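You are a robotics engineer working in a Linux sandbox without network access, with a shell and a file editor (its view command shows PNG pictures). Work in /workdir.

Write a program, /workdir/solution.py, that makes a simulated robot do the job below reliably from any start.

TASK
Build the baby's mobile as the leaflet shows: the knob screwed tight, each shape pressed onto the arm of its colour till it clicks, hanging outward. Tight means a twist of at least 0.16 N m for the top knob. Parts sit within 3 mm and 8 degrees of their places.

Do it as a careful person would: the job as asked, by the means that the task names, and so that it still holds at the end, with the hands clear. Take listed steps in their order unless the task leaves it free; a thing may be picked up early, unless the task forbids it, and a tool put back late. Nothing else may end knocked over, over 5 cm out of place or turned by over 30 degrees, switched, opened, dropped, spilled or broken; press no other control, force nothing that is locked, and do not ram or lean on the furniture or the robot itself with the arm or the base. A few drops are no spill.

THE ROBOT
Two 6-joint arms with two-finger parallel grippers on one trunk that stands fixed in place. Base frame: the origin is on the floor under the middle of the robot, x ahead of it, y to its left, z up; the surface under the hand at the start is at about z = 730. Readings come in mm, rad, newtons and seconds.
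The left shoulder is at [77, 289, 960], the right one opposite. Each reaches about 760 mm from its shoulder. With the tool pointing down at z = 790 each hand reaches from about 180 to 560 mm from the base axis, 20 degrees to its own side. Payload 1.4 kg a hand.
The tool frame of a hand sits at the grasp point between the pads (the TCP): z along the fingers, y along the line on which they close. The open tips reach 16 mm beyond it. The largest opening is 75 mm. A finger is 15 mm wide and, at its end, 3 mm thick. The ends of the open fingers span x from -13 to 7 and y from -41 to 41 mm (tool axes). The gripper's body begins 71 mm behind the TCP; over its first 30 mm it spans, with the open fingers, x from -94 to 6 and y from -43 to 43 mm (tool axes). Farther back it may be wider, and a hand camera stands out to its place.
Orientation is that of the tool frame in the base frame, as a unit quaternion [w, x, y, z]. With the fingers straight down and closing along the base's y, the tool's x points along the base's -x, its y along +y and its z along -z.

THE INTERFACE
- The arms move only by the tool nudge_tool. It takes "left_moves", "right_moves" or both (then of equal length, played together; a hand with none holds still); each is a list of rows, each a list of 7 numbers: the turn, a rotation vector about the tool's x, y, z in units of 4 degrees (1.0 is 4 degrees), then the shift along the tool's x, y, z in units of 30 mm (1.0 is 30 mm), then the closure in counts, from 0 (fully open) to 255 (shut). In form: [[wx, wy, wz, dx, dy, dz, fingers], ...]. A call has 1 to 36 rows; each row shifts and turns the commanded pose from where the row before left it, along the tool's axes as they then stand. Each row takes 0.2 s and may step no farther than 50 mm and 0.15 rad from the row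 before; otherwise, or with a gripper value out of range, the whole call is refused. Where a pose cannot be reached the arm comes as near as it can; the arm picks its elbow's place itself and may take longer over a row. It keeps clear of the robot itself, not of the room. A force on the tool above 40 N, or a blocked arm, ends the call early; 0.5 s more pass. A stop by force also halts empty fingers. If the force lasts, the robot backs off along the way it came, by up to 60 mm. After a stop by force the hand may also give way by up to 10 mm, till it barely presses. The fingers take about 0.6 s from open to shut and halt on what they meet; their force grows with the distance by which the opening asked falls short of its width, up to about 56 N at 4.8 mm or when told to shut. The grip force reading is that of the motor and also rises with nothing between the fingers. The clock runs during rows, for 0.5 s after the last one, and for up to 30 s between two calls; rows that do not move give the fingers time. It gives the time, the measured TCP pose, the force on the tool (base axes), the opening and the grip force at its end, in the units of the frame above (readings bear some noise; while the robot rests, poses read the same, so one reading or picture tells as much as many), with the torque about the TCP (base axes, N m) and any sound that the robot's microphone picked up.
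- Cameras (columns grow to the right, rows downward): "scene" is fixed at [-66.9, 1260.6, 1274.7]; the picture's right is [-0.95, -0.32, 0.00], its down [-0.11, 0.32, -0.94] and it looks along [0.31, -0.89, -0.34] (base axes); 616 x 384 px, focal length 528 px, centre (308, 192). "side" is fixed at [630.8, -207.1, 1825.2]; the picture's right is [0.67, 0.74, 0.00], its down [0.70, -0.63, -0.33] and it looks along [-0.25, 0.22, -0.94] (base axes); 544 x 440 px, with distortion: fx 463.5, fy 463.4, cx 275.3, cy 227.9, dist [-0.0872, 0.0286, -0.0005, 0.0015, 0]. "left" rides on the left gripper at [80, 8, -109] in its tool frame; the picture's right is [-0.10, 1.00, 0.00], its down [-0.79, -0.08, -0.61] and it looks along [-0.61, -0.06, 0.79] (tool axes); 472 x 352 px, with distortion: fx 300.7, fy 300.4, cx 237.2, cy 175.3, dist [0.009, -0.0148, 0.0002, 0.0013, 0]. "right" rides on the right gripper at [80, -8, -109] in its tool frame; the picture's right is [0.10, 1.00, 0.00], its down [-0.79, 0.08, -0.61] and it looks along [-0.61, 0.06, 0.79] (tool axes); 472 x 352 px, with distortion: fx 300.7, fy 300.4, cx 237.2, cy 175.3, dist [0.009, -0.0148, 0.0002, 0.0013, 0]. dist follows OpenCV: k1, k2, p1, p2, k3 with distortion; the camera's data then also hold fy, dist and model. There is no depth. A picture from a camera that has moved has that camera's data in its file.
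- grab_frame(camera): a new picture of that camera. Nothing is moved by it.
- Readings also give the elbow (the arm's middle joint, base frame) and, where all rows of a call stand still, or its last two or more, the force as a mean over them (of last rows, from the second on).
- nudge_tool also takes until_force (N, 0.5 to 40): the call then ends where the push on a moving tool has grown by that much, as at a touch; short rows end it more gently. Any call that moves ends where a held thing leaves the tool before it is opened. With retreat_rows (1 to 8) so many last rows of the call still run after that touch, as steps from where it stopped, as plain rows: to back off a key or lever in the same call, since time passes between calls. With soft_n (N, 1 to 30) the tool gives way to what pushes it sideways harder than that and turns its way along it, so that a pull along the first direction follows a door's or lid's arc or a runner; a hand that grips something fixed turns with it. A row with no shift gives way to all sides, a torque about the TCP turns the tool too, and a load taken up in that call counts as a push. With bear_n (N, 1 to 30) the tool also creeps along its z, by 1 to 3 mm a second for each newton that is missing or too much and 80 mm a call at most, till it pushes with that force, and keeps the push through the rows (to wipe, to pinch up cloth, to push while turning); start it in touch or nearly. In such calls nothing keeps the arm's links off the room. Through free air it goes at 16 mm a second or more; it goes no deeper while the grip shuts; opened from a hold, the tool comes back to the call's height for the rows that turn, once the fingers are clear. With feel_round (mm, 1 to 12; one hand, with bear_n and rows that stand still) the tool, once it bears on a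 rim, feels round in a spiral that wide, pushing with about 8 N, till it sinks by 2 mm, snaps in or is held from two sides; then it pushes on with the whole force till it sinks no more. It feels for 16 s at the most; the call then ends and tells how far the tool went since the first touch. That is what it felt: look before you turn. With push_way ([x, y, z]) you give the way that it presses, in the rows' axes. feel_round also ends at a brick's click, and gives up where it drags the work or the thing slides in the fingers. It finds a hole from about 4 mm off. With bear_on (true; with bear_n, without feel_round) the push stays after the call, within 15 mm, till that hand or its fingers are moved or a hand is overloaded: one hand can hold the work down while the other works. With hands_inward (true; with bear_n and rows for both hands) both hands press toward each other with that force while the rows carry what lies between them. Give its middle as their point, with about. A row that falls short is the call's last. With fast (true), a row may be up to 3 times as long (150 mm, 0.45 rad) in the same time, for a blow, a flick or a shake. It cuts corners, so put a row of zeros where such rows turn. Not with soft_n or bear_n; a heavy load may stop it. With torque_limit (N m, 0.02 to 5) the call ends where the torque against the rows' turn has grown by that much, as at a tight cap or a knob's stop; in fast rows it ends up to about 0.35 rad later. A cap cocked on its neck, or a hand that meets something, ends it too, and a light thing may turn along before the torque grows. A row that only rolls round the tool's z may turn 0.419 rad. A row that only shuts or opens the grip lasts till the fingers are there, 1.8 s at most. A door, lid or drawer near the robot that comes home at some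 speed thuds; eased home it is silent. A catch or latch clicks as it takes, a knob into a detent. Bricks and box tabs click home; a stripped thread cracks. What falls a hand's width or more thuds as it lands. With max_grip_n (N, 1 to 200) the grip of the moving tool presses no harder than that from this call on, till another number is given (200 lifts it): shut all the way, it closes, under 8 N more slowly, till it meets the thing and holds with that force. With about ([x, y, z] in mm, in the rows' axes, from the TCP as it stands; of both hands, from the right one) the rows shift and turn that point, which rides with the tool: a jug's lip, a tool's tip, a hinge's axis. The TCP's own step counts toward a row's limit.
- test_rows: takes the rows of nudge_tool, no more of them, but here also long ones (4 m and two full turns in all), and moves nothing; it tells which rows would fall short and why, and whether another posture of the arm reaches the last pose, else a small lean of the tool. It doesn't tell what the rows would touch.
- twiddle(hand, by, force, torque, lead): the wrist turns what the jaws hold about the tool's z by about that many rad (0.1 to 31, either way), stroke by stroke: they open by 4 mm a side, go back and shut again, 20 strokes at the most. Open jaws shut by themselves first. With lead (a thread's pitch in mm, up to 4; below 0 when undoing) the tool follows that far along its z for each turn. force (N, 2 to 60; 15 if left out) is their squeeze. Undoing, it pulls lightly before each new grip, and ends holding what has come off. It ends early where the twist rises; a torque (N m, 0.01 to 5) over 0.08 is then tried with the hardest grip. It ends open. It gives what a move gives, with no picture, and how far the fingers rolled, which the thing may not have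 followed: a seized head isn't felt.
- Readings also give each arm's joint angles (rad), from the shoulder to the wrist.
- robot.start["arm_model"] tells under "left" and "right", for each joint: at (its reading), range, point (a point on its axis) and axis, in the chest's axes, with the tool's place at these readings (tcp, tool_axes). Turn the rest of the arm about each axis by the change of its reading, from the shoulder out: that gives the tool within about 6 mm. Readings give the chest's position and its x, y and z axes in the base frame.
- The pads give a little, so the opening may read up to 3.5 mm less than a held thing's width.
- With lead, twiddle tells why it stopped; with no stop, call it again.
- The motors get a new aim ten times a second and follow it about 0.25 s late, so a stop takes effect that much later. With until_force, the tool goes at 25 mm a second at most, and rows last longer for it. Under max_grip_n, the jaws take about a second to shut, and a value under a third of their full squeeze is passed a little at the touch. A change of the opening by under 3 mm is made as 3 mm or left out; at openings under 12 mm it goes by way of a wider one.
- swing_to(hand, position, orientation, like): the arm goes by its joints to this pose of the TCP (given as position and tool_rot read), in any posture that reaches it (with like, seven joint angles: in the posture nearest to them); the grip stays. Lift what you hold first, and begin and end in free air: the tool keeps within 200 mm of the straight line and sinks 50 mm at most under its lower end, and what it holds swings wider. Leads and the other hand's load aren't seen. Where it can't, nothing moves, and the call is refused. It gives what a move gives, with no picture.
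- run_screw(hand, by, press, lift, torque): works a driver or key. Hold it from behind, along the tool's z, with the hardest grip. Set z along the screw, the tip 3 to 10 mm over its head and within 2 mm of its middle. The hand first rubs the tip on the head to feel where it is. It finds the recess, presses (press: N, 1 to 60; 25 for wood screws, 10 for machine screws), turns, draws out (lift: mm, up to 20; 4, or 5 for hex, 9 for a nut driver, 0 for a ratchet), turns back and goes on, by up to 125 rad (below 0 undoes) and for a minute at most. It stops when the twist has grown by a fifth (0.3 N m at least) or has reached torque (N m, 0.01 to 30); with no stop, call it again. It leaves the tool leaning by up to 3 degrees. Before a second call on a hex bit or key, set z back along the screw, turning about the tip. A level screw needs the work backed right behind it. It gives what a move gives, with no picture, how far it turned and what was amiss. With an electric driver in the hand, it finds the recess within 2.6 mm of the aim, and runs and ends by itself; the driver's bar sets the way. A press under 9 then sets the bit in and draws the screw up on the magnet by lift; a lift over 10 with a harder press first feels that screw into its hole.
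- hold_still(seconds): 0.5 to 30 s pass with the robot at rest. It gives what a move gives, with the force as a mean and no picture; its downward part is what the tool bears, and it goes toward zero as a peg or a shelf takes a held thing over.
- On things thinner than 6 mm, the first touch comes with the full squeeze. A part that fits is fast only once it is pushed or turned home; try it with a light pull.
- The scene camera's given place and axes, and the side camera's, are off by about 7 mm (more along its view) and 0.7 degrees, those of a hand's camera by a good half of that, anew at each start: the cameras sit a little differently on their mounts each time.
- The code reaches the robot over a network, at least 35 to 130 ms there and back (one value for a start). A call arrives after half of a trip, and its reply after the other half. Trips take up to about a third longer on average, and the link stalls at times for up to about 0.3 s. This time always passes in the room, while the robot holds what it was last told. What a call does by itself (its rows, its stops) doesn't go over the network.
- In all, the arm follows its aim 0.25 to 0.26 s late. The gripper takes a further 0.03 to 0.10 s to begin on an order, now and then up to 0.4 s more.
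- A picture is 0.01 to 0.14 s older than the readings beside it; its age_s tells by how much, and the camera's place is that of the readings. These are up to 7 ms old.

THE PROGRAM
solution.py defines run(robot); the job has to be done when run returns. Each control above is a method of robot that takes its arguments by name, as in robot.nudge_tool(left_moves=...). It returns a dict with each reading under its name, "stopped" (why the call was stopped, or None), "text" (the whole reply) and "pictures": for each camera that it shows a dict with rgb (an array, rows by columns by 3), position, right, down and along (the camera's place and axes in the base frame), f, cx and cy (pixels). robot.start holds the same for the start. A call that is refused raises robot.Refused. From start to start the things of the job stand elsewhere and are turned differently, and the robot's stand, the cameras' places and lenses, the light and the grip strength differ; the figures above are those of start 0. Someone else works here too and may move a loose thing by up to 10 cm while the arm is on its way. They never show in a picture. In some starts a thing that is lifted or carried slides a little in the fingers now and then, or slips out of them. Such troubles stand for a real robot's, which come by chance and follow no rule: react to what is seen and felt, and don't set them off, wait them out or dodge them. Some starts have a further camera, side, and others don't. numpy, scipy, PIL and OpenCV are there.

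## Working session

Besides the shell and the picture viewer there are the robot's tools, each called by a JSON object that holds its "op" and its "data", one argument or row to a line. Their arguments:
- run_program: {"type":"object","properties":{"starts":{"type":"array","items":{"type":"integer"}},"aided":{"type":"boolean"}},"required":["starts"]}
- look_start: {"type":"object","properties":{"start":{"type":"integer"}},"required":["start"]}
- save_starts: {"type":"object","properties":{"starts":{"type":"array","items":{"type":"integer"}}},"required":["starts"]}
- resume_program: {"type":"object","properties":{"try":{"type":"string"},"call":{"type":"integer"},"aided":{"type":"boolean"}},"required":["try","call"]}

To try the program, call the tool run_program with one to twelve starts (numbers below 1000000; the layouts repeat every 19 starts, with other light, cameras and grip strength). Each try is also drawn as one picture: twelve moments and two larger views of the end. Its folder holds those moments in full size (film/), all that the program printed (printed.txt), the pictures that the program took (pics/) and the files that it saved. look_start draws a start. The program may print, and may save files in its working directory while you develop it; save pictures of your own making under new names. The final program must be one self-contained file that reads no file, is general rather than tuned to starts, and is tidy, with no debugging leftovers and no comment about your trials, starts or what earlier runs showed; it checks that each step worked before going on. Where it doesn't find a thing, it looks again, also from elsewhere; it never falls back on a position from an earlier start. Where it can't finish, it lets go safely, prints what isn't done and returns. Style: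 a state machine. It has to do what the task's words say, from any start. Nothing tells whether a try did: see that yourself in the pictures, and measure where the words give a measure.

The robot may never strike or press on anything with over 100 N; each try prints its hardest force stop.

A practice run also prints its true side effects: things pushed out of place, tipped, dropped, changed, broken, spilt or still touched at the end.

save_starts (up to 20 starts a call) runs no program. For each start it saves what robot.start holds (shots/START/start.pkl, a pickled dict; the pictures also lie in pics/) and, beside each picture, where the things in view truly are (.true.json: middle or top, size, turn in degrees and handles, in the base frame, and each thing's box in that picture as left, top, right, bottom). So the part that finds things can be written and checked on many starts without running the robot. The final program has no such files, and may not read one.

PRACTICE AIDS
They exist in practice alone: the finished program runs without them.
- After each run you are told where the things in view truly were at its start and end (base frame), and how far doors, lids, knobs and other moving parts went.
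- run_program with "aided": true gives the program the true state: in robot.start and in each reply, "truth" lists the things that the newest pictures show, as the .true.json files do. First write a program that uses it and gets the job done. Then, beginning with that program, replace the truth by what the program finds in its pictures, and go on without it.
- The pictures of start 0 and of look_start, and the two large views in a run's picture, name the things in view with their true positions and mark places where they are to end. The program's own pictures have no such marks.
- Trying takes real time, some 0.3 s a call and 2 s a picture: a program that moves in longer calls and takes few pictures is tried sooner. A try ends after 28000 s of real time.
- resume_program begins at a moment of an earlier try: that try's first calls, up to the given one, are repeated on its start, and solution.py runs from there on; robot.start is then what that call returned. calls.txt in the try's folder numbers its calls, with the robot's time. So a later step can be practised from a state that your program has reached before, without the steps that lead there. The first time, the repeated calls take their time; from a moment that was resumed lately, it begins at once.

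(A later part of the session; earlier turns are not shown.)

View /workdir/v/a.png

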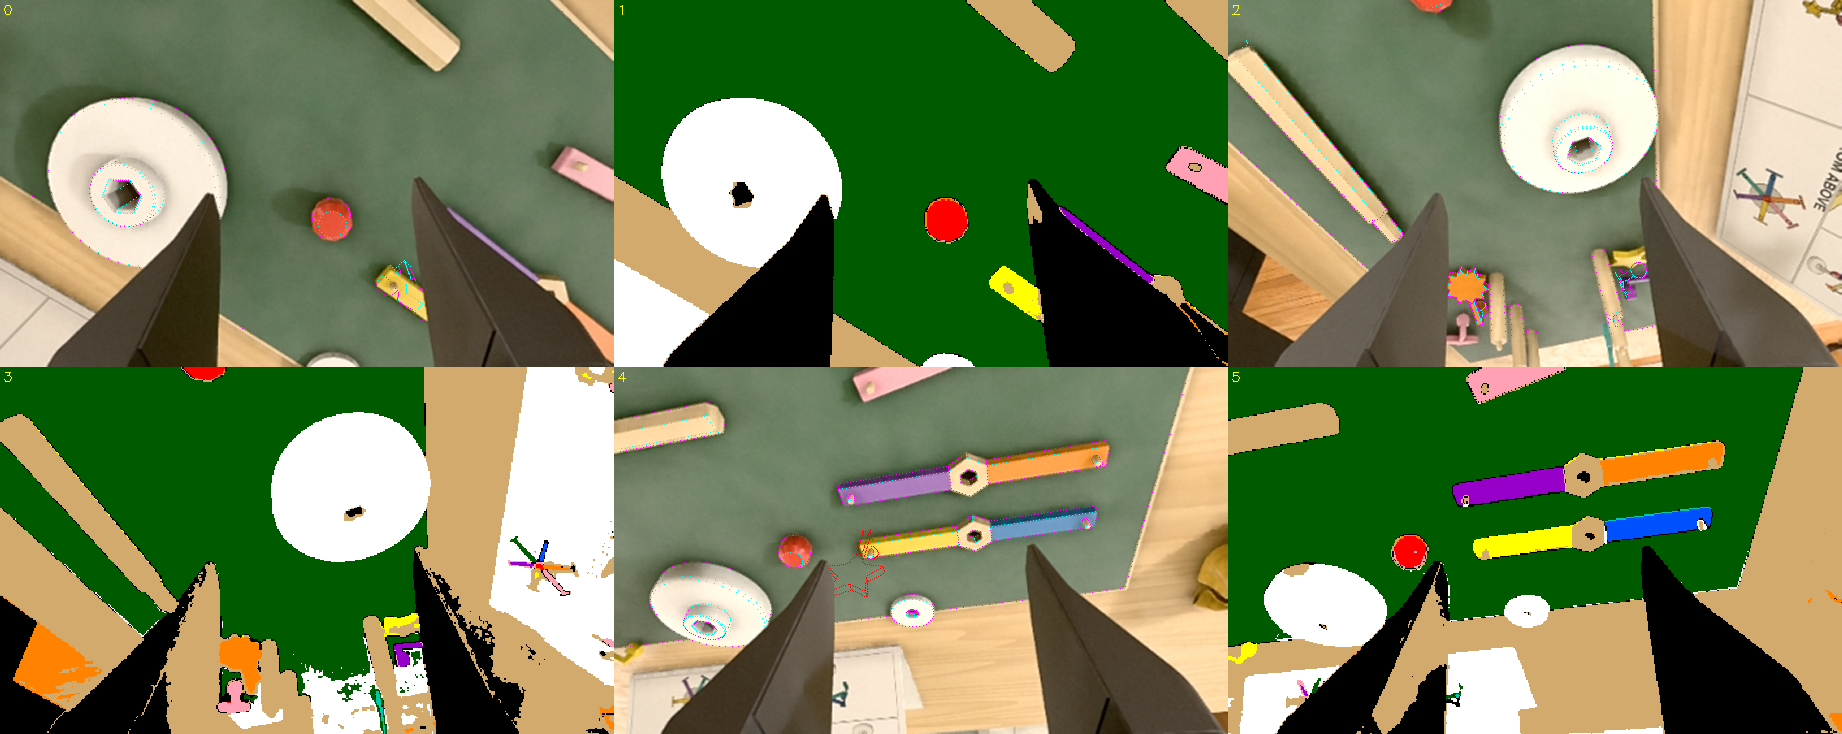

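```bash
cd /workdir/src && python3 - <<'E'
s=open('e_vis.py').read()
a=s.index('    def patches(self');b=s.index('# The least and the most')
s=s[:a]+'''    def cover(self, key, model, faces):
        """The pixels that these faces of a model cover."""
        mask = np.zeros(self.picture.labels.shape, np.uint8)
        corners = carried(self.world.relative(self.camera, key), model.verts)[faces]
        for triangle in self.picture.pixels(corners[corners[:, :, 2].min(1) > 25]).round().astype(np.int32):
            cv2.fillConvexPoly(mask, triangle, 1)
        return mask > 0

    def patches(self, colour, but=None):
        """The patches of a colour that no known thing but one accounts for: pixels, middle and area of each."""
        mask = (self.picture.labels == colour) & ~self.fingers
        for name in self.world.things():
            model = MODELS[name]
            if name != but and colour in model.colours and mask.any() and self.in_view(name) > 0:
                mask &= ~self.cover(name, model, model.faces[model.colours == colour])
        mask = cv2.morphologyEx(mask[:LAST_ROW].astype(np.uint8), cv2.MORPH_OPEN, np.ones((3, 3), np.uint8))
        count, numbers, stats, centres = cv2.connectedComponentsWithStats(mask)
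        for k in np.flatnonzero(stats[1:, cv2.CC_STAT_AREA] >= 60) + 1:
            middle = self.on_plane(centres[k], BOARD_Z + 8)[0]
            depth = carried(inverse(self.world.pose(self.camera)), middle)[2]
            if depth < 640 and 150 < middle[0] < 860 and abs(middle[1]) < 800:
                area = stats[k, cv2.CC_STAT_AREA] * (depth / self.picture.focal[0]) ** 2
                yield np.argwhere(numbers == k)[:, ::-1], middle, area

    def guesses(self, name, patch):
        """Resting poses in which the thing would cover this patch, the best first: score, oddness and pose of each."""
        model, view = MODELS[name], inverse(self.world.pose(self.camera))
        cloud, colours = model.cloud[:220], model.colours[model.cloud_faces[:220]]
        own = colours == model.main_colour
        anchor, spots = cloud[own].mean(0), patch[::len(patch) // 50 + 1]
        near = 1 + 2 * np.sqrt(len(patch) / own.sum())
        posts = carried(self.world.pose("board"), np.array([(x, y, POST_HEIGHT + 1) for x, y in POSTS]))
        tries = []
        for rank, rest in enumerate(model.rests()):
            height = carried(rest, anchor)[2]
            ground = self.world.ground(self.on_plane(patch.mean(0), BOARD_Z + height))[0]
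            middle = self.on_plane(patch.mean(0), ground + height)[0]
            lying = frame(-anchor @ rest[:3, :3].T, rest[:3, :3])
            yaws = range(0, model.yaw_period if abs(rest[2, 2]) > 0.99 else 360, 10)
            tries.append((rest[2, 0] ** 2 < 0.7 if name in SHAPES else rank > 0,
                          [frame(middle) @ spin(UP, yaw) @ lying for yaw in yaws]))
        if name in SHAPES:
            middle = self.on_plane(patch.mean(0), posts[0, 2] + anchor[2])[0]
            tries += [(False, [frame(post) @ spin(UP, yaw) @ spin(LEFT, 5) for yaw in range(0, 360, 10)])
                      for post in posts if norm((post - middle)[:2]) < 55]
        found = []
        for odd, poses in tries:
            pixels = np.array([self.picture.pixels(carried(view @ pose, cloud)) for pose in poses])
            columns, rows = np.clip(pixels, 0, self.picture.size - 1).astype(int).transpose(2, 0, 1)
            shown = self.picture.shows(pixels) & ~self.fingers[rows, columns]
            inside = np.sum(self.picture.share_of(colours, pixels, 1) * shown, 1) / (0.7 * shown.sum(1) + 0.3 * len(cloud))
            gaps = np.array([cKDTree(each[own]).query(spots)[0] for each in pixels])
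            score = inside * np.exp(-(gaps / near) ** 2).mean(1)
            peaks = np.flatnonzero((score >= np.roll(score, 1)) & (score >= np.roll(score, -1)))
            found += [(score[k] - 0.03 * odd, odd, poses[k]) for k in peaks[np.argsort(-score[peaks])[:2]]]
        return sorted(found, key=lambda guess: -guess[0])

    def find(self, name, to_beat=0.0):
        """Seeks a loose part anywhere in the picture, and enters it in the world if it is there."""
        model, view, best = MODELS[name], inverse(self.world.pose(self.camera)), None
        least, most = PATCH_AREAS["arm" if name in ARMS else "shape" if name in SHAPES else name]
        for patch, _, area in self.patches(model.main_colour, name):
            guesses = self.guesses(name, patch) if least < area < most else []
            for score, odd, pose in guesses[:5]:
                if score < max(0.3, 0.75 * guesses[0][0]):
                    break
                cov = spread(4, 7, 10 if name in SHAPES else 4, 12 if model.yaw_period < 360 else 8, pose[2, :3])
                match = self.picture.match(model, view @ pose, cov, self.screens(name, view @ pose))
                if convincing(match, 0.78) and match.share > 0.6 and match.clean > 0.6:
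                    if merit(match) - 0.1 * odd > to_beat:
                        to_beat, best = merit(match) - 0.1 * odd, (pose, match)
        if best is not None:
            pose, match = best
            self.world.add(name, None, pose, rest_doubt(self.world, name, pose))
            self.take(name, match)
        return best is not None

    def follow(self, name):
        """Refines a known thing's pose, and seeks it again if it has moved. Notes it as missed if it ought to show."""
        world, match = self.world, self.compare(name) if self.in_view(name) > 0.08 else None
        if match is None:
            return
        loose = name in PARTS and world.parent[name] is None and not world.children(name)
        if convincing(match):
            doubtful = loose and match.support < 0.85 and match.share > 0.7
            if not (doubtful and self.find(name, merit(match) + 0.15)):
                self.take(name, match)
        elif match.share > 0.25 and match.length > 70:
            root = world.root(name)
            up = world.pose(root)[2, :3]
            if world.parent[root] in SIDES:
                found = self.recapture(name, root, spread(5, 5, 12, 12))
            elif loose:
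                found = self.find(name) or self.recapture(name, name, spread(8, 3, 8, 15, up))
            else:
                found = name != "board" and self.recapture(name, root, spread(6, 0.5, 0.7, 8, up))
            if not found:
                self.missed[name] = match

    def study(self, skip=()):
        """Follows all known things, the surest first, and seeks the parts that aren't known."""
        for name in sorted(self.world.things(), key=lambda n: (n != "board", np.trace(self.world.doubt(self.camera, n)))):
            if name not in skip:
                self.follow(name)
        for name, match in self.missed.items():
            loose = name in PARTS and self.world.parent[name] is None and not self.world.children(name)
            if loose and match.filled < 0.45 and match.share > 0.45:
                self.world.forget(name)
        for name in PARTS:
            if name not in self.world:
                self.find(name)


'''+s[b:]
a=s.index('    def track(self');b=s.index('    def recapture')
s=s[:a]+s[b:]
s=s.replace('''        self.matches = {}
''','''        self.matches, self.missed = {}, {}
        self.fingers = self.cover(side, self.gripper(side), self.gripper(side).faces)
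''')
s=s.replace('''def rest_doubt(''','''def merit(match):
    return 2 * match.support + match.filled + match.clean - 0.005 * match.surprise


def rest_doubt(''')
open('e_vis.py','w').write(s)
E
cat > f_plan.py <<'E'
# ---------------------------------------------------------------------------------------------------------------------
# Keeping clear

STAND = np.array([-300.0, -460.0, 790.0]), np.array([165.0, 460.0, 858.0])
LEVERS = np.array([700, 700, 520, 320, 260, 170])  # how far a joint may move any point of the arm, for each rad
FAR = 60.0


class Pieces:
    """A union of convex pieces, each given by its corners."""

    def __init__(self, pieces):
        planes = [np.unique(ConvexHull(corners).equations.round(3), axis=0) for corners in pieces]
        self.corners, self.planes = np.concatenate(pieces), np.concatenate(planes)
        self.starts = np.cumsum([0] + [len(each) for each in planes[:-1]])

    def distance(self, points):
        return np.maximum.reduceat(self.planes[:, :3] @ points.T + self.planes[:, 3:], self.starts).min(0)


def build_gripper():
    sections = finger_sections(0, 1)
    root = np.concatenate([sections[0], sections[0] - (0, 0, 14), sections[1]])
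    finger = Pieces([np.concatenate(sections[2:]), np.concatenate(sections[1:3]) - (3, 0, 0), root])
    camera = put(frame((66, 0, -114), LEFT * 38 * DEGREE), box(-13, 13, -19, 19, -13, 13))
    body = [box(-96, 11, -51, 51, -109, -57), put(shift(-44), cylinder(31, -200, -90, 8)), camera,
            box(-20, 66, -12, 12, -126, -110)]
    return finger, Pieces([solid[0] for solid in body])


FINGER_PIECES, BODY_PIECES = build_gripper()


def finger_distance(points, opening):
    """How far points of the tool frame are from the fingers."""
    return FINGER_PIECES.distance(np.column_stack([points[:, 0], np.abs(points[:, 1]) - opening / 2, points[:, 2]]))


def gripper_distance(points, opening):
    return np.minimum(finger_distance(points, opening), BODY_PIECES.distance(points))


def gripper_corners(opening):
    finger = FINGER_PIECES.corners + (0, opening / 2, 0)
    return np.concatenate([finger, finger * (1, -1, 1), BODY_PIECES.corners])


def link_balls(points, axes, sign):
    """Centres of balls that cover an arm from its shoulder to its wrist, and their radii."""
    lines = [np.linspace(points[k], points[k + 1], count, endpoint=False) for k, count in ((1, 5), (2, 6), (3, 2))]
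    centres = np.vstack(lines + [points[4], points[4] + 55 * sign * axes[4]])
    return centres, np.array([55.0] * 9 + [48.0] * 2 + [42.0] * 4)


class Obstacles:
    """All that one arm has to keep clear of, with what it holds; poses may put things elsewhere, or nowhere."""

    def __init__(self, world, side, poses=None, other_arm=True):
        self.world, self.side, self.load = world, side, None
        poses = {name: world.pose(name) for name in world.things()} | (poses or {})
        clouds, balls = [], [(centre[None], np.array([radius])) for centre, radius in world.clutter]
        for name, pose in poses.items():
            holder = world.parent[world.root(name)] if name in world else None
            if pose is not None and holder != side and (other_arm or holder is None):
                shell = MODELS[name].shell
                clouds.append(carried(pose, shell[shell[:, 2] > 1] if name == "board" else shell))
        for name in world.children(side):
            self.hold(name, world.value[name])
        if other_arm:
            other = OTHER[side]
            points, axes, tool = world.chain(other, world.joints[other])
            clouds.append(carried(tool, gripper_model(round(world.opening[other])).shell))
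            balls += [link_balls(points, axes, SIDES[other]),
                      (carried(tool, np.array([(66.0, 0, -114), (20, 0, -118), (-82, 0, -100)])), np.array([24.0, 20, 25]))]
        self.points = np.concatenate(clouds)
        self.tree = cKDTree(self.points)
        self.centres = np.concatenate([centres for centres, _ in balls] + [[(0, 0, 0)]])
        self.radii = np.concatenate([radii for _, radii in balls] + [[0]])

    def hold(self, name, pose):
        """From now on the hand carries this thing at this pose of the tool frame; None empties it."""
        shell = None if name is None else MODELS[name].shell
        self.load = None if name is None else carried(pose, shell[::len(shell) // 250 + 1])

    def off_ground(self, points):
        return points[:, 2] - self.world.ground(points)

    def off_fixed(self, points):
        """Distance from the robot's stand, from clutter and from the other arm's links."""
        stand = norm(np.maximum(np.maximum(STAND[0] - points, points - STAND[1]), 0), axis=1)
        return np.minimum(stand, (norm(points[:, None] - self.centres, axis=2) - self.radii).min(1))

    def gaps(self, joints, opening):
        """The least gaps of the gripper to the ground, of the gripper to things, of the rest of the arm and of its load."""
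        points, axes, tool = self.world.chain(self.side, joints)
        corners = carried(tool, gripper_corners(opening))
        near = carried(inverse(tool), self.points)
        near = near[(np.abs(near - (-8, 0, -92)) < np.array([92, 65, 108]) + FAR / 2).all(1)]
        gripper = min(gripper_distance(near, opening).min(initial=FAR / 2),
                      (gripper_distance(carried(inverse(tool), self.centres), opening) - self.radii).min())
        centres, radii = link_balls(points, axes, SIDES[self.side])
        links = np.minimum(self.tree.query(centres, distance_upper_bound=120)[0], self.off_ground(centres))
        links = np.minimum(links, self.off_fixed(centres)) - radii
        rest, load = min(links[1:].min(), self.off_fixed(corners).min()), FAR
        if self.load is not None:
            held = carried(tool, self.load)
            load = min(self.tree.query(held, distance_upper_bound=FAR)[0].min(), self.off_ground(held).min(),
                       self.off_fixed(held).min())
        return np.array([self.off_ground(corners).min(), gripper, rest, load])

    def spare(self, joints, opening, margins):
        """By how much the gaps exceed these margins."""
        return (self.gaps(joints, opening) - margins).min() if leeway(joints) > -0.03 else -FAR

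    def free(self, start, end, opening, margins):
        """Whether the joints can go straight from start to end."""
        length, done = LEVERS @ np.abs(end - start) + 1e-6, 0.0
        while done < length:
            spare = self.spare(start + (end - start) * done / length, opening, margins)
            if spare < 0:
                return False
            done += 1.6 * (spare + max(2.0, 0.7 * margins.min()))
        return True

    def route(self, start, end, opening, margin=14.0):
        """Waypoints in joint space from start to end, or None. Two trees grow toward each other, then get pruned."""
        margins = np.minimum(margin, np.minimum(self.gaps(start, opening), self.gaps(end, opening)) - 1)
        if self.free(start, end, opening, margins):
            return [start, end]
        trees = [[[start]], [[end]]]
        for attempt in range(260):
            growing, other = trees[attempt % 2], trees[1 - attempt % 2]
            aim = start + (end - start) * RANDOM.uniform(-0.1, 1.1) + (0, -0.25, -0.1, 0.2, 0, 0)
            aim = np.clip(aim + RANDOM.normal(0, 0.15 + attempt / 400, 6), LOWEST + 0.05, HIGHEST - 0.05)
            branch = min(growing, key=lambda path: LEVERS @ np.abs(path[-1] - aim))
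            for part in (1, 0.4, 0.15):
                tip = branch[-1] + part * (aim - branch[-1])
                if self.spare(tip, opening, margins) > 0 and self.free(tip, branch[-1], opening, margins):
                    growing.append(branch + [tip])
                    partner = min(other, key=lambda path: LEVERS @ np.abs(path[-1] - tip))
                    if self.free(tip, partner[-1], opening, margins):
                        path = growing[-1] + partner[::-1]
                        return self.pruned(path if attempt % 2 == 0 else path[::-1], opening, margins)
                    break
        return None

    def pruned(self, path, opening, margins):
        for _ in range(2):
            fine = np.concatenate([np.linspace(a, b, 3, endpoint=False) for a, b in zip(path, path[1:])] + [path[-1:]])
            path, k = [fine[0]], 0
            while k < len(fine) - 1:
                k = next((j for j in range(len(fine) - 1, k + 1, -1) if self.free(fine[k], fine[j], opening, margins)), k + 1)
                path.append(fine[k])
            path = path[::-1]
        return path


# ---------------------------------------------------------------------------------------------------------------------
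# Grasps

Grasps = namedtuple("Grasps", "tools widths pinches costs")
FINGER_PLAY = 5.0  # how far each finger stands off a thing before and after it is gripped
# For each kind of part: the point that is pinched, the width there, the azimuths of the fingers' line, and a cost.
EVERY_15 = range(0, 360, 15)
PINCHES = {
    "foot": [((0, 0, 35), 44.4, EVERY_15, 0)],
    "mast": [((0, 0, z), width, range(start, 360, 60), cost + abs(z - 95) / 80)
             for z in (70, 95, 120, 145) for width, start, cost in ((20.1, 0, 0), (23.2, 30, 0.3))],
    "disc": [((0, 0, 4.5), 52, EVERY_15, 0)],
    "arm": [((0, 0, 5), 32.4, (60, 120, 240, 300), 0)] + [((x, 0, 5), 17.8, (90, 270), 0.4) for x in (-34, 34)],
    "knob": [((0, 0, 12), 29.2, EVERY_15, 0)],
    "shape": [((0, 0, 8), 18, (90 + turn, 270 + turn), abs(turn) / 60) for turn in (0, -20, 20, -40, 40)]}
# Where on the pads the pinched point may lie (x and z in the tool frame), and a cost.
PAD_POINTS = [(0, 7, 0), (0, 10, 0.1), (1, 13, 0.3), (3, 8, 0.3), (4, 12, 0.5)]


def kind(name):
    return "arm" if name in ARMS else "shape" if name in SHAPES else name


@lru_cache(maxsize=None)
def grasps_of(name):
    """The tool's poses in the part's frame at which only the pads touch it."""
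    shell, found = MODELS[name].shell[::2], []
    for point, width, azimuths, cost in PINCHES[kind(name)]:
        for azimuth in azimuths:
            for pitch in EVERY_15:
                for x, z, pad_cost in PAD_POINTS:
                    tool = frame(point) @ spin(UP, azimuth - 90) @ spin(LEFT, pitch) @ shift(-x, 0, -z)
                    near = carried(inverse(tool), shell)
                    if BODY_PIECES.distance(near[::3]).min() > 6 and min(
                            finger_distance(near, width + extra).min() for extra in (1.6, 2 * FINGER_PLAY)) > 0.3:
                        found.append((tool, width, point, cost + pad_cost))
    return Grasps(*(np.array(column, float) for column in zip(*found)))


def posture_cost(joints):
    """Grows as the joints near their limits; infinite beyond them."""
    room = leeway(joints)
    return np.where(room > 0.05, 0.08 / np.maximum(room, 0.05), np.inf)


def lowest_point(tools, width):
    """For poses of the tool, the height of the gripper's lowest point."""
    return (tools[..., 2, :3] @ gripper_corners(width + 2 * FINGER_PLAY).T).min(-1) + tools[..., 2, 3]


E
cat > g_move.py <<'E'
# ---------------------------------------------------------------------------------------------------------------------
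# Moving

# How far each joint trails its command while it moves, and how far it stands off it on average.
LAG = np.array([1.0, 4.0, 2.0, 9.0, 10.0, 12.0]) / 1000
DROOP = np.array([0.0, 0.0, -4.0, 0.0, 0.0, 0.0]) / 1000


class Setback(Exception):
    """A step has gone wrong, and the state machine has to take stock."""


class Cell:
    """The robot's two hands and what they know of the world."""

    def __init__(self, robot):
        self.robot, self.world = robot, World()
        self.take(robot.start)
        self.hands = {side: Hand(self, side) for side in SIDES}

    def take(self, reply):
        self.reply = reply
        for side in SIDES:
            self.world.read(side, arm_joints(side, self.read_pose(side)), max(0.0, reply[side + "_opening"]))
        return reply

    def read_pose(self, side):
        w, x, y, z = self.reply[side + "_tool_rot"]
        return frame(self.reply[side + "_position"], Rotation.from_quat([x, y, z, w]).as_matrix())


class Hand:
    def __init__(self, cell, side):
        self.cell, self.world, self.side = cell, cell.world, side
        self.command, self.closure, self.heading = cell.read_pose(side), 0, np.zeros(6)

    @property
    def pose(self):
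        return self.world.pose(self.side)

    @property
    def joints(self):
        return self.world.joints[self.side]

    @property
    def opening(self):
        return self.world.opening[self.side]

    @property
    def force(self):
        reply = self.cell.reply
        return np.array(reply.get(self.side + "_mean force", reply[self.side + "_force"]), float)

    def play(self, poses, rest=1, **options):
        """Sends the command through these poses, one a row, and lets it rest for some rows."""
        poses = [self.command] + list(poses)
        poses += poses[-1:] * rest
        steps = [between(a, b) for a, b in zip(poses, poses[1:])]
        rows = [[*(step[3:] / (4 * DEGREE)).round(5).tolist(), *(step[:3] / 30).round(5).tolist(), self.closure]
                for step in steps]
        for first in range(0, len(rows), 36):
            reply = self.cell.take(self.cell.robot.nudge_tool(**{self.side + "_moves": rows[first:first + 36]}, **options))
            if reply["stopped"]:
                self.command = self.cell.read_pose(self.side)
                raise Setback(f"the {self.side} hand was stopped: {reply['stopped']}")
        self.command = poses[-1]
        return reply

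    def aim(self, joints, coming_from):
        """The command with which the joints come to rest at these readings."""
        self.heading = np.where(np.abs(joints - coming_from) > LAG / 2, np.sign(joints - coming_from), self.heading)
        return joints + DROOP + 0.8 * LAG * self.heading

    def travel(self, joints, margin=14.0):
        """Goes to these joint readings by a route that keeps clear of everything."""
        path = Obstacles(self.world, self.side).route(self.joints, joints, self.opening, margin)
        if path is None:
            raise Setback(f"no way for the {self.side} hand")
        path = [arm_joints(self.side, self.command)] + path[1:-1] + [self.aim(joints, path[-2])]
        pace = 60 if self.world.children(self.side) else 85
        poses = []
        for start, end in zip(path, path[1:]):
            count = int(max(2, LEVERS @ np.abs(end - start) / pace))
            while True:
                parts = np.linspace(0, 1, count + 1)
                leg = [tool_pose(self.side, start + (end - start) * part) for part in
                       0.5 * parts + 0.25 * (1 - np.cos(np.pi * parts))]
                steps = np.array([between(a, b) for a, b in zip(leg, leg[1:])])
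                if norm(steps[:, :3], axis=1).max() < 45 and norm(steps[:, 3:], axis=1).max() < 0.14:
                    break
                count += 1
            poses += leg[1:]
        self.play(poses)

    def glide(self, command, step=12.0, **options):
        """Takes the command straight to another one, by this many mm a row."""
        change = between(self.command, command)
        count = int(max(norm(change[:3]) / step, norm(change[3:]) / (step / 200))) + 1
        return self.play([self.command @ untwist(change * k / count) for k in range(1, count + 1)], **options)

    def line(self, pose, step=12.0, **options):
        """Goes straight to a true pose."""
        joints = self.world.joints_for(self.side, pose)
        if leeway(joints) < -0.03:
            raise Setback(f"out of the {self.side} hand's reach")
        return self.glide(tool_pose(self.side, self.aim(joints, self.joints)), step, **options)

    def settle(self, pose, point=(0, 0, 0), within=0.8, degrees=0.8, tries=6):
        """Corrects the command till a point of the tool frame is where the true pose has it. Gives the error left."""
        point = np.asarray(point, float)
        for attempt in range(tries + 1):
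            points, axes, tool = self.world.chain(self.side, self.joints)
            error = carried(pose, point) - carried(tool, point)
            askew = norm(between(tool, pose)[3:]) > degrees * DEGREE and attempt < tries - 2
            if attempt == tries or (norm(error * (1, 1, 0.6)) < within and not askew):
                return error
            if askew:
                change = self.world.joints_for(self.side, pose) - self.joints
            else:
                levers = np.cross(axes[:3], carried(tool, point) - points[:3])
                change = np.append(np.linalg.solve(levers @ levers.T + 900 * np.eye(3), levers @ error), np.zeros(3))
            heading = np.where(np.abs(change) > LAG / 4, np.sign(change), self.heading)
            change, self.heading = 0.9 * change + 0.7 * LAG * (heading - self.heading), heading
            if np.isnan(change).any():
                raise Setback(f"out of the {self.side} hand's reach")
            self.glide(tool_pose(self.side, arm_joints(self.side, self.command) + change))

    def open(self, opening=FULL_OPENING):
        closure = int(np.clip(round(255 * (1 - opening / FULL_OPENING)), 0, 255))
        if closure != self.closure:
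            self.closure = closure
            self.play([], rest=2)

    def grip(self, newtons=200):
        self.closure = 255
        self.play([], rest=5, max_grip_n=newtons)

    def sight(self):
        return Sight(self.world, self.side, self.cell.robot.grab_frame(camera=self.side)["pictures"][self.side])

    def look(self, skip=()):
        sight = self.sight()
        sight.study(skip)
        return sight

    def vantage(self, target, distances, direction=UP, within=60, avoid=(), row=75):
        """Joint readings from which the camera has a clear view of a point, from near a direction; None if there are none."""
        world, mount = self.world, self.world.value[self.side, "camera"]
        count = 1500
        ways = RANDOM.normal(size=(8 * count, 3))
        ways /= norm(ways, axis=1, keepdims=True)
        ways = ways[ways @ unit(direction) > np.cos(within * DEGREE)][:count]
        rolls = np.cross(ways, RANDOM.normal(size=ways.shape))
        rolls /= norm(rolls, axis=1, keepdims=True)
        eyes = np.tile(np.eye(4), (len(ways), 1, 1))
        eyes[:, :3, :3] = np.stack([rolls, np.cross(rolls, ways), -ways], 2)
        lengths = RANDOM.uniform(*distances, len(ways))
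        eyes[:, :3, 3] = target + ways * lengths[:, None]
        tools = eyes @ spin(AHEAD, np.degrees(np.arctan((row - 175) / 300))) @ inverse(mount)
        joints = world.rough_joints(self.side, tools)
        cost = (posture_cost(joints) + np.abs(np.nan_to_num(joints) - self.joints) @ LEVERS / 1200 + lengths / distances[0]
                + 1.5 * np.arccos(ways @ unit(direction)) / (within * DEGREE))
        for way in avoid:
            cost += 3 * np.maximum(0, np.abs(ways @ unit(way)) - 0.5)
        obstacles = Obstacles(world, self.side)
        for k in np.argsort(cost)[:min(120, np.isfinite(cost).sum())]:
            line = target + ways[k] * np.arange(45, lengths[k] - 30, 8)[:, None]
            if obstacles.tree.query(line)[0].min() > 7 and obstacles.off_fixed(line).min() > 5:
                if obstacles.spare(joints[k], self.opening, np.array([20, 20, 22, 20])) > 0:
                    return world.joints_for(self.side, tools[k])
        return None


E
cd .. && sed -i 's/PATCH_AREAS\["arm" if name in ARMS else "shape" if name in SHAPES else name\]/PATCH_AREAS[kind(name)]/' src/e_vis.py && python3 - <<'E'
s=open('/workdir/dev/t1.py').read()
a=s.index("        out=[]");b=s.index("        if out:")
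s=s[:a]+'''        had=set(w.things());s.study();out=[f'MISS {n} {mstr(m)}' for n,m in s.missed.items()]+[f'FOUND {n} {mstr(s.matches[n])} up{w.pose(n)[2,:3]}' for n in set(w.things())-had]
        stat+=[(n,1,*m[3:]) for n,m in s.matches.items()]
'''+s[b:]
open('/workdir/dev/t1.py','w').write(s)
E
dev/r.sh dev/t1.py 004_start3 "(1,2,3)" 100 | cut -c1-420; dev/r.sh dev/t1.py 003_start13 "(1,2,3)" 71 | cut -c1-420
```

```text
mount s0.95 f0.94 c0.95 x4 L493 sh0.28
1 left 0.9s FOUND foot s0.97 f0.98 c0.73 x11 L394 sh0.89 up[ 0. -0.  1.]; FOUND knob s1.00 f1.00 c1.00 x1 L102 sh1.00 up[-0. -0.  1.]
mount s0.96 f0.36 c0.99 x0 L493 sh0.28
2 left 1.0s FOUND sun s0.91 f1.00 c0.79 x3 L178 sh0.94 up[0.96 0.01 0.28]; FOUND mast s0.95 f0.96 c0.96 x1 L360 sh0.68 up[ 0.49 -0.87 -0.  ]
3 left 0.9s FOUND orange/purple arm s0.99 f0.95 c0.99 x0 L583 sh1.00 up[ 0. -0.  1.]; FOUND yellow/blue arm s0.98 f0.98 c0.98 x0 L496 sh1.00 up[-0.  0.  1.]; FOUND disc s0.99 f1.00 c0.86 x0 L115 sh1.00 up[0. 0. 1.]
13 left 0.6s FOUND heart s0.96 f1.00 c0.85 x5 L138 sh0.86 up[0.95 0.01 0.3 ]
14 left 0.3s FOUND pink/teal arm s0.93 f0.96 c1.00 x0 L436 sh0.91 up[ 0. -0.  1.]
25 left 0.3s FOUND star s0.94 f0.91 c0.94 x2 L109 sh0.85 up[0.92 0.07 0.38]
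28 left 0.1s MISS board s1.00 f0.58 c1.00 x3 L435 sh0.32
42 left 0.2s MISS board s1.00 f0.21 c1.00 x1 L451 sh0.34
43 left 0.2s MISS board s1.00 f0.21 c1.00 x1 L451 sh0.36
44 left 0.2s MISS board s1.00 f0.20 c1.00 x2 L446 sh0.34
mount s1.00 f0.85 c1.00 x5 L474 sh0.27
45 right 0.3s MISS yellow/blue arm s0.70 f0.54 c0.98 x0 L84 sh0.43
mount s1.00 f0.84 c0.95 x0 L474 sh0.27
46 right 0.3s FOUND moon s0.86 f0.91 c0.80 x7 L190 sh0.70 up[-1.  0. -0.]
47 right 0.5s MISS yellow/blue arm s0.94 f0.57 c0.95 x0 L259 sh0.94
48 right 0.5s MISS yellow/blue arm s0.99 f0.52 c0.99 x0 L143 sh0.41
49 right 0.2s MISS yellow/blue arm s0.70 f0.59 c0.92 x0 L124 sh0.53
52 right 0.6s MISS yellow/blue arm s0.90 f0.53 c0.95 x0 L114 sh0.73; MISS pink/teal arm s0.79 f0.48 c0.97 x0 L176 sh1.00
58 right 0.3s MISS orange/purple arm s0.88 f0.60 c0.85 x0 L261 sh1.00; MISS yellow/blue arm s0.94 f0.59 c0.95 x0 L209 sh0.96
61 right 0.5s MISS yellow/blue arm s0.92 f0.57 c0.94 x1 L153 sh0.95; MISS orange/purple arm s0.84 f0.54 c0.91 x0 L175 sh0.96
63 right 0.4s MISS yellow/blue arm s0.97 f0.59 c0.95 x0 L265 sh0.77
64 right 0.4s MISS yellow/blue arm s0.87 f0.49 c0.99 x1 L133 sh0.90; MISS orange/purple arm s0.83 f0.59 c0.80 x1 L183 sh1.00
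65 right 0.3s MISS yellow/blue arm s0.85 f0.55 c0.99 x0 L131 sh0.90
66 right 0.4s MISS yellow/blue arm s0.83 f0.54 c0.99 x1 L132 sh0.90
67 right 0.7s MISS yellow/blue arm s0.87 f0.53 c0.97 x0 L112 sh0.71; MISS orange/purple arm s0.84 f0.59 c0.87 x1 L168 sh1.00
71 right 0.3s FOUND cloud s0.92 f0.80 c0.99 x1 L151 sh0.70 up[-0.1   0.01  1.  ]
75 right 0.3s FOUND fish s0.95 f0.86 c0.96 x1 L145 sh0.66 up[-0.09 -0.    1.  ]
79 right 0.2s MISS yellow/blue arm s0.78 f0.58 c1.00 x0 L81 sh0.33
80 right 0.3s MISS yellow/blue arm s0.92 f0.59 c0.95 x0 L228 sh0.95
83 right 0.3s MISS yellow/blue arm s0.96 f0.57 c0.94 x0 L216 sh0.66
84 right 0.5s MISS board s0.85 f0.43 c0.87 x2 L434 sh0.31; MISS yellow/blue arm s0.77 f0.49 c0.96 x2 L144 sh0.93
85 right 0.3s MISS orange/purple arm s0.96 f0.59 c0.91 x0 L288 sh1.00; MISS yellow/blue arm s0.97 f0.59 c0.95 x0 L214 sh0.85
foot [-0.01 -0.45  1.01]; mast [-0.13 -0.   -0.1 ]; disc [ 2.17 -0.98  0.07]; knob [ 1.19 -0.32  0.66]; yellow/blue arm [ 2.05  0.12 -8.77]; pink/teal arm [1.86 1.29 1.02]; orange/purple arm [1.99 0.1  1.08]; cloud [-2.07 -0.47 -0.13]; fish [-1.72 -0.86 -0.31]; moon [-0.86 -1.92 -0.32]; star [-1.11 -1.5  -0.07]; heart [-1.22 -0.01 -0.28]; sun [-1.56 -0.05 -0.24]
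board 77 [0.9  0.81 0.9  1.73] [0.8  0.65 0.72]
foot 79 [0.94 1.   0.79 0.79] [0.87 0.97 0.71]
mast 66 [0.99 1.   0.99 0.74] [0.94 0.96 0.92]
disc 64 [0.98 0.99 0.9  0.21] [0.89 0.95 0.75]
knob 80 [0.99 0.88 1.   0.34] [0.94 0.74 1.  ]
yellow/blue arm 47 [0.97 0.73 0.99 0.27] [0.93 0.61 0.95]
pink/teal arm 28 [0.93 0.89 0.99 0.25] [0.79 0.65 0.95]
orange/purple arm 52 [0.95 0.8  0.98 0.4 ] [0.79 0.65 0.89]
cloud 2 [0.94 0.87 0.99 1.55] [0.92 0.81 0.99]
fish 3 [0.95 0.85 0.97 0.37] [0.95 0.81 0.96]
moon 24 [0.88 0.94 0.85 0.42] [0.85 0.88 0.8 ]
star 45 [0.92 0.92 0.94 1.52] [0.82 0.8  0.89]
heart 3 [0.96 1.   0.89 3.75] [0.96 1.   0.86]
sun 16 [0.97 1.   0.87 1.08] [0.93 0.76 0.8 ]
mount s0.95 f0.99 c0.99 x5 L473 sh0.27
1 left 0.7s FOUND foot s0.92 f1.00 c0.61 x22 L455 sh0.84 up[ 0.   -0.01  1.  ]
mount s0.96 f0.99 c0.96 x0 L472 sh0.27
7 left 0.4s FOUND heart s0.85 f0.93 c0.95 x17 L238 sh0.98 up[0.91 0.27 0.3 ]
9 left 0.1s FOUND mast s0.82 f0.81 c0.99 x5 L717 sh1.00 up[ 0.5  -0.87 -0.02]
12 left 0.6s FOUND orange/purple arm s0.98 f0.97 c1.00 x0 L1097 sh0.92 up[-0. -0.  1.]
13 left 1.0s FOUND disc s1.00 f0.87 c0.94 x1 L115 sh0.76 up[ 0. -0.  1.]
14 left 0.4s FOUND yellow/blue arm s0.80 f0.85 c0.84 x11 L618 sh0.69 up[-0.03 -1.    0.02]
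30 left 0.2s FOUND knob s0.82 f0.92 c1.00 x1 L158 sh1.00 up[ 0.01 -0.04  1.  ]
mount s0.86 f0.95 c0.93 x2 L519 sh0.30
mount s0.91 f0.95 c0.97 x0 L518 sh0.30
33 right 0.4s FOUND star s0.94 f1.00 c0.88 x12 L366 sh1.00 up[ 0.9  -0.26  0.34]
35 right 0.2s FOUND moon s0.89 f0.97 c0.87 x9 L266 sh0.95 up[-0.99  0.05  0.14]
38 right 0.8s FOUND fish s0.83 f0.82 c0.93 x1 L265 sh0.93 up[-0.1 -0.   1. ]
39 right 0.3s MISS board s0.58 f0.74 c0.73 x4 L752 sh0.38; MISS orange/purple arm s0.79 f0.40 c0.79 x4 L110 sh0.69; MISS yellow/blue arm s0.86 f0.55 c0.81 x3 L103 sh0.69
40 right 0.5s FOUND sun s0.96 f0.98 c0.90 x3 L475 sh1.00 up[0.96 0.   0.3 ]
44 right 0.2s MISS board s0.51 f0.81 c0.83 x3 L808 sh0.32; FOUND cloud s0.96 f1.00 c0.95 x0 L348 sh1.00 up[-0.09  0.    1.  ]
48 right 0.1s MISS board s0.48 f0.93 c0.83 x2 L843 sh0.30
foot [0.24 0.09 0.97]; mast [-0.27 -0.39  0.09]; disc [-0.1   0.35  0.02]; knob [-0.07  0.82  0.87]; yellow/blue arm [-0.37  0.26  1.22]; cloud [ 1.39 -0.14  1.17]; fish [-0.53  0.29  0.21]; moon [ 0.24 -0.    0.17]; star [-0.09 -0.4   0.01]; heart [ 2.62 -1.77  2.97]; sun [ 1.23 -0.08  1.44]
board 52 [0.81 0.91 0.87 4.16] [0.69 0.71 0.69]
foot 19 [0.93 0.96 0.84 4.16] [0.82 0.81 0.65]
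mast 11 [0.91 0.96 1.   4.24] [0.76 0.81 0.99]
disc 15 [0.88 0.94 0.96 2.1 ] [0.79 0.68 0.72]
knob 2 [0.88 0.86 1.   0.67] [0.83 0.81 1.  ]
yellow/blue arm 14 [0.94 0.9  0.99 3.6 ] [0.82 0.8  0.87]
cloud 13 [0.9  0.89 0.93 1.97] [0.85 0.84 0.85]
fish 28 [0.92 0.96 0.94 4.38] [0.87 0.8  0.91]
moon 22 [0.89 0.97 0.79 5.96] [0.84 0.87 0.71]
star 23 [0.88 0.99 0.9  4.1 ] [0.72 0.93 0.85]
heart 12 [0.92 0.96 0.9  4.92] [0.85 0.93 0.82]
sun 14 [0.94 0.98 0.9  5.15] [0.85 0.91 0.87]
```

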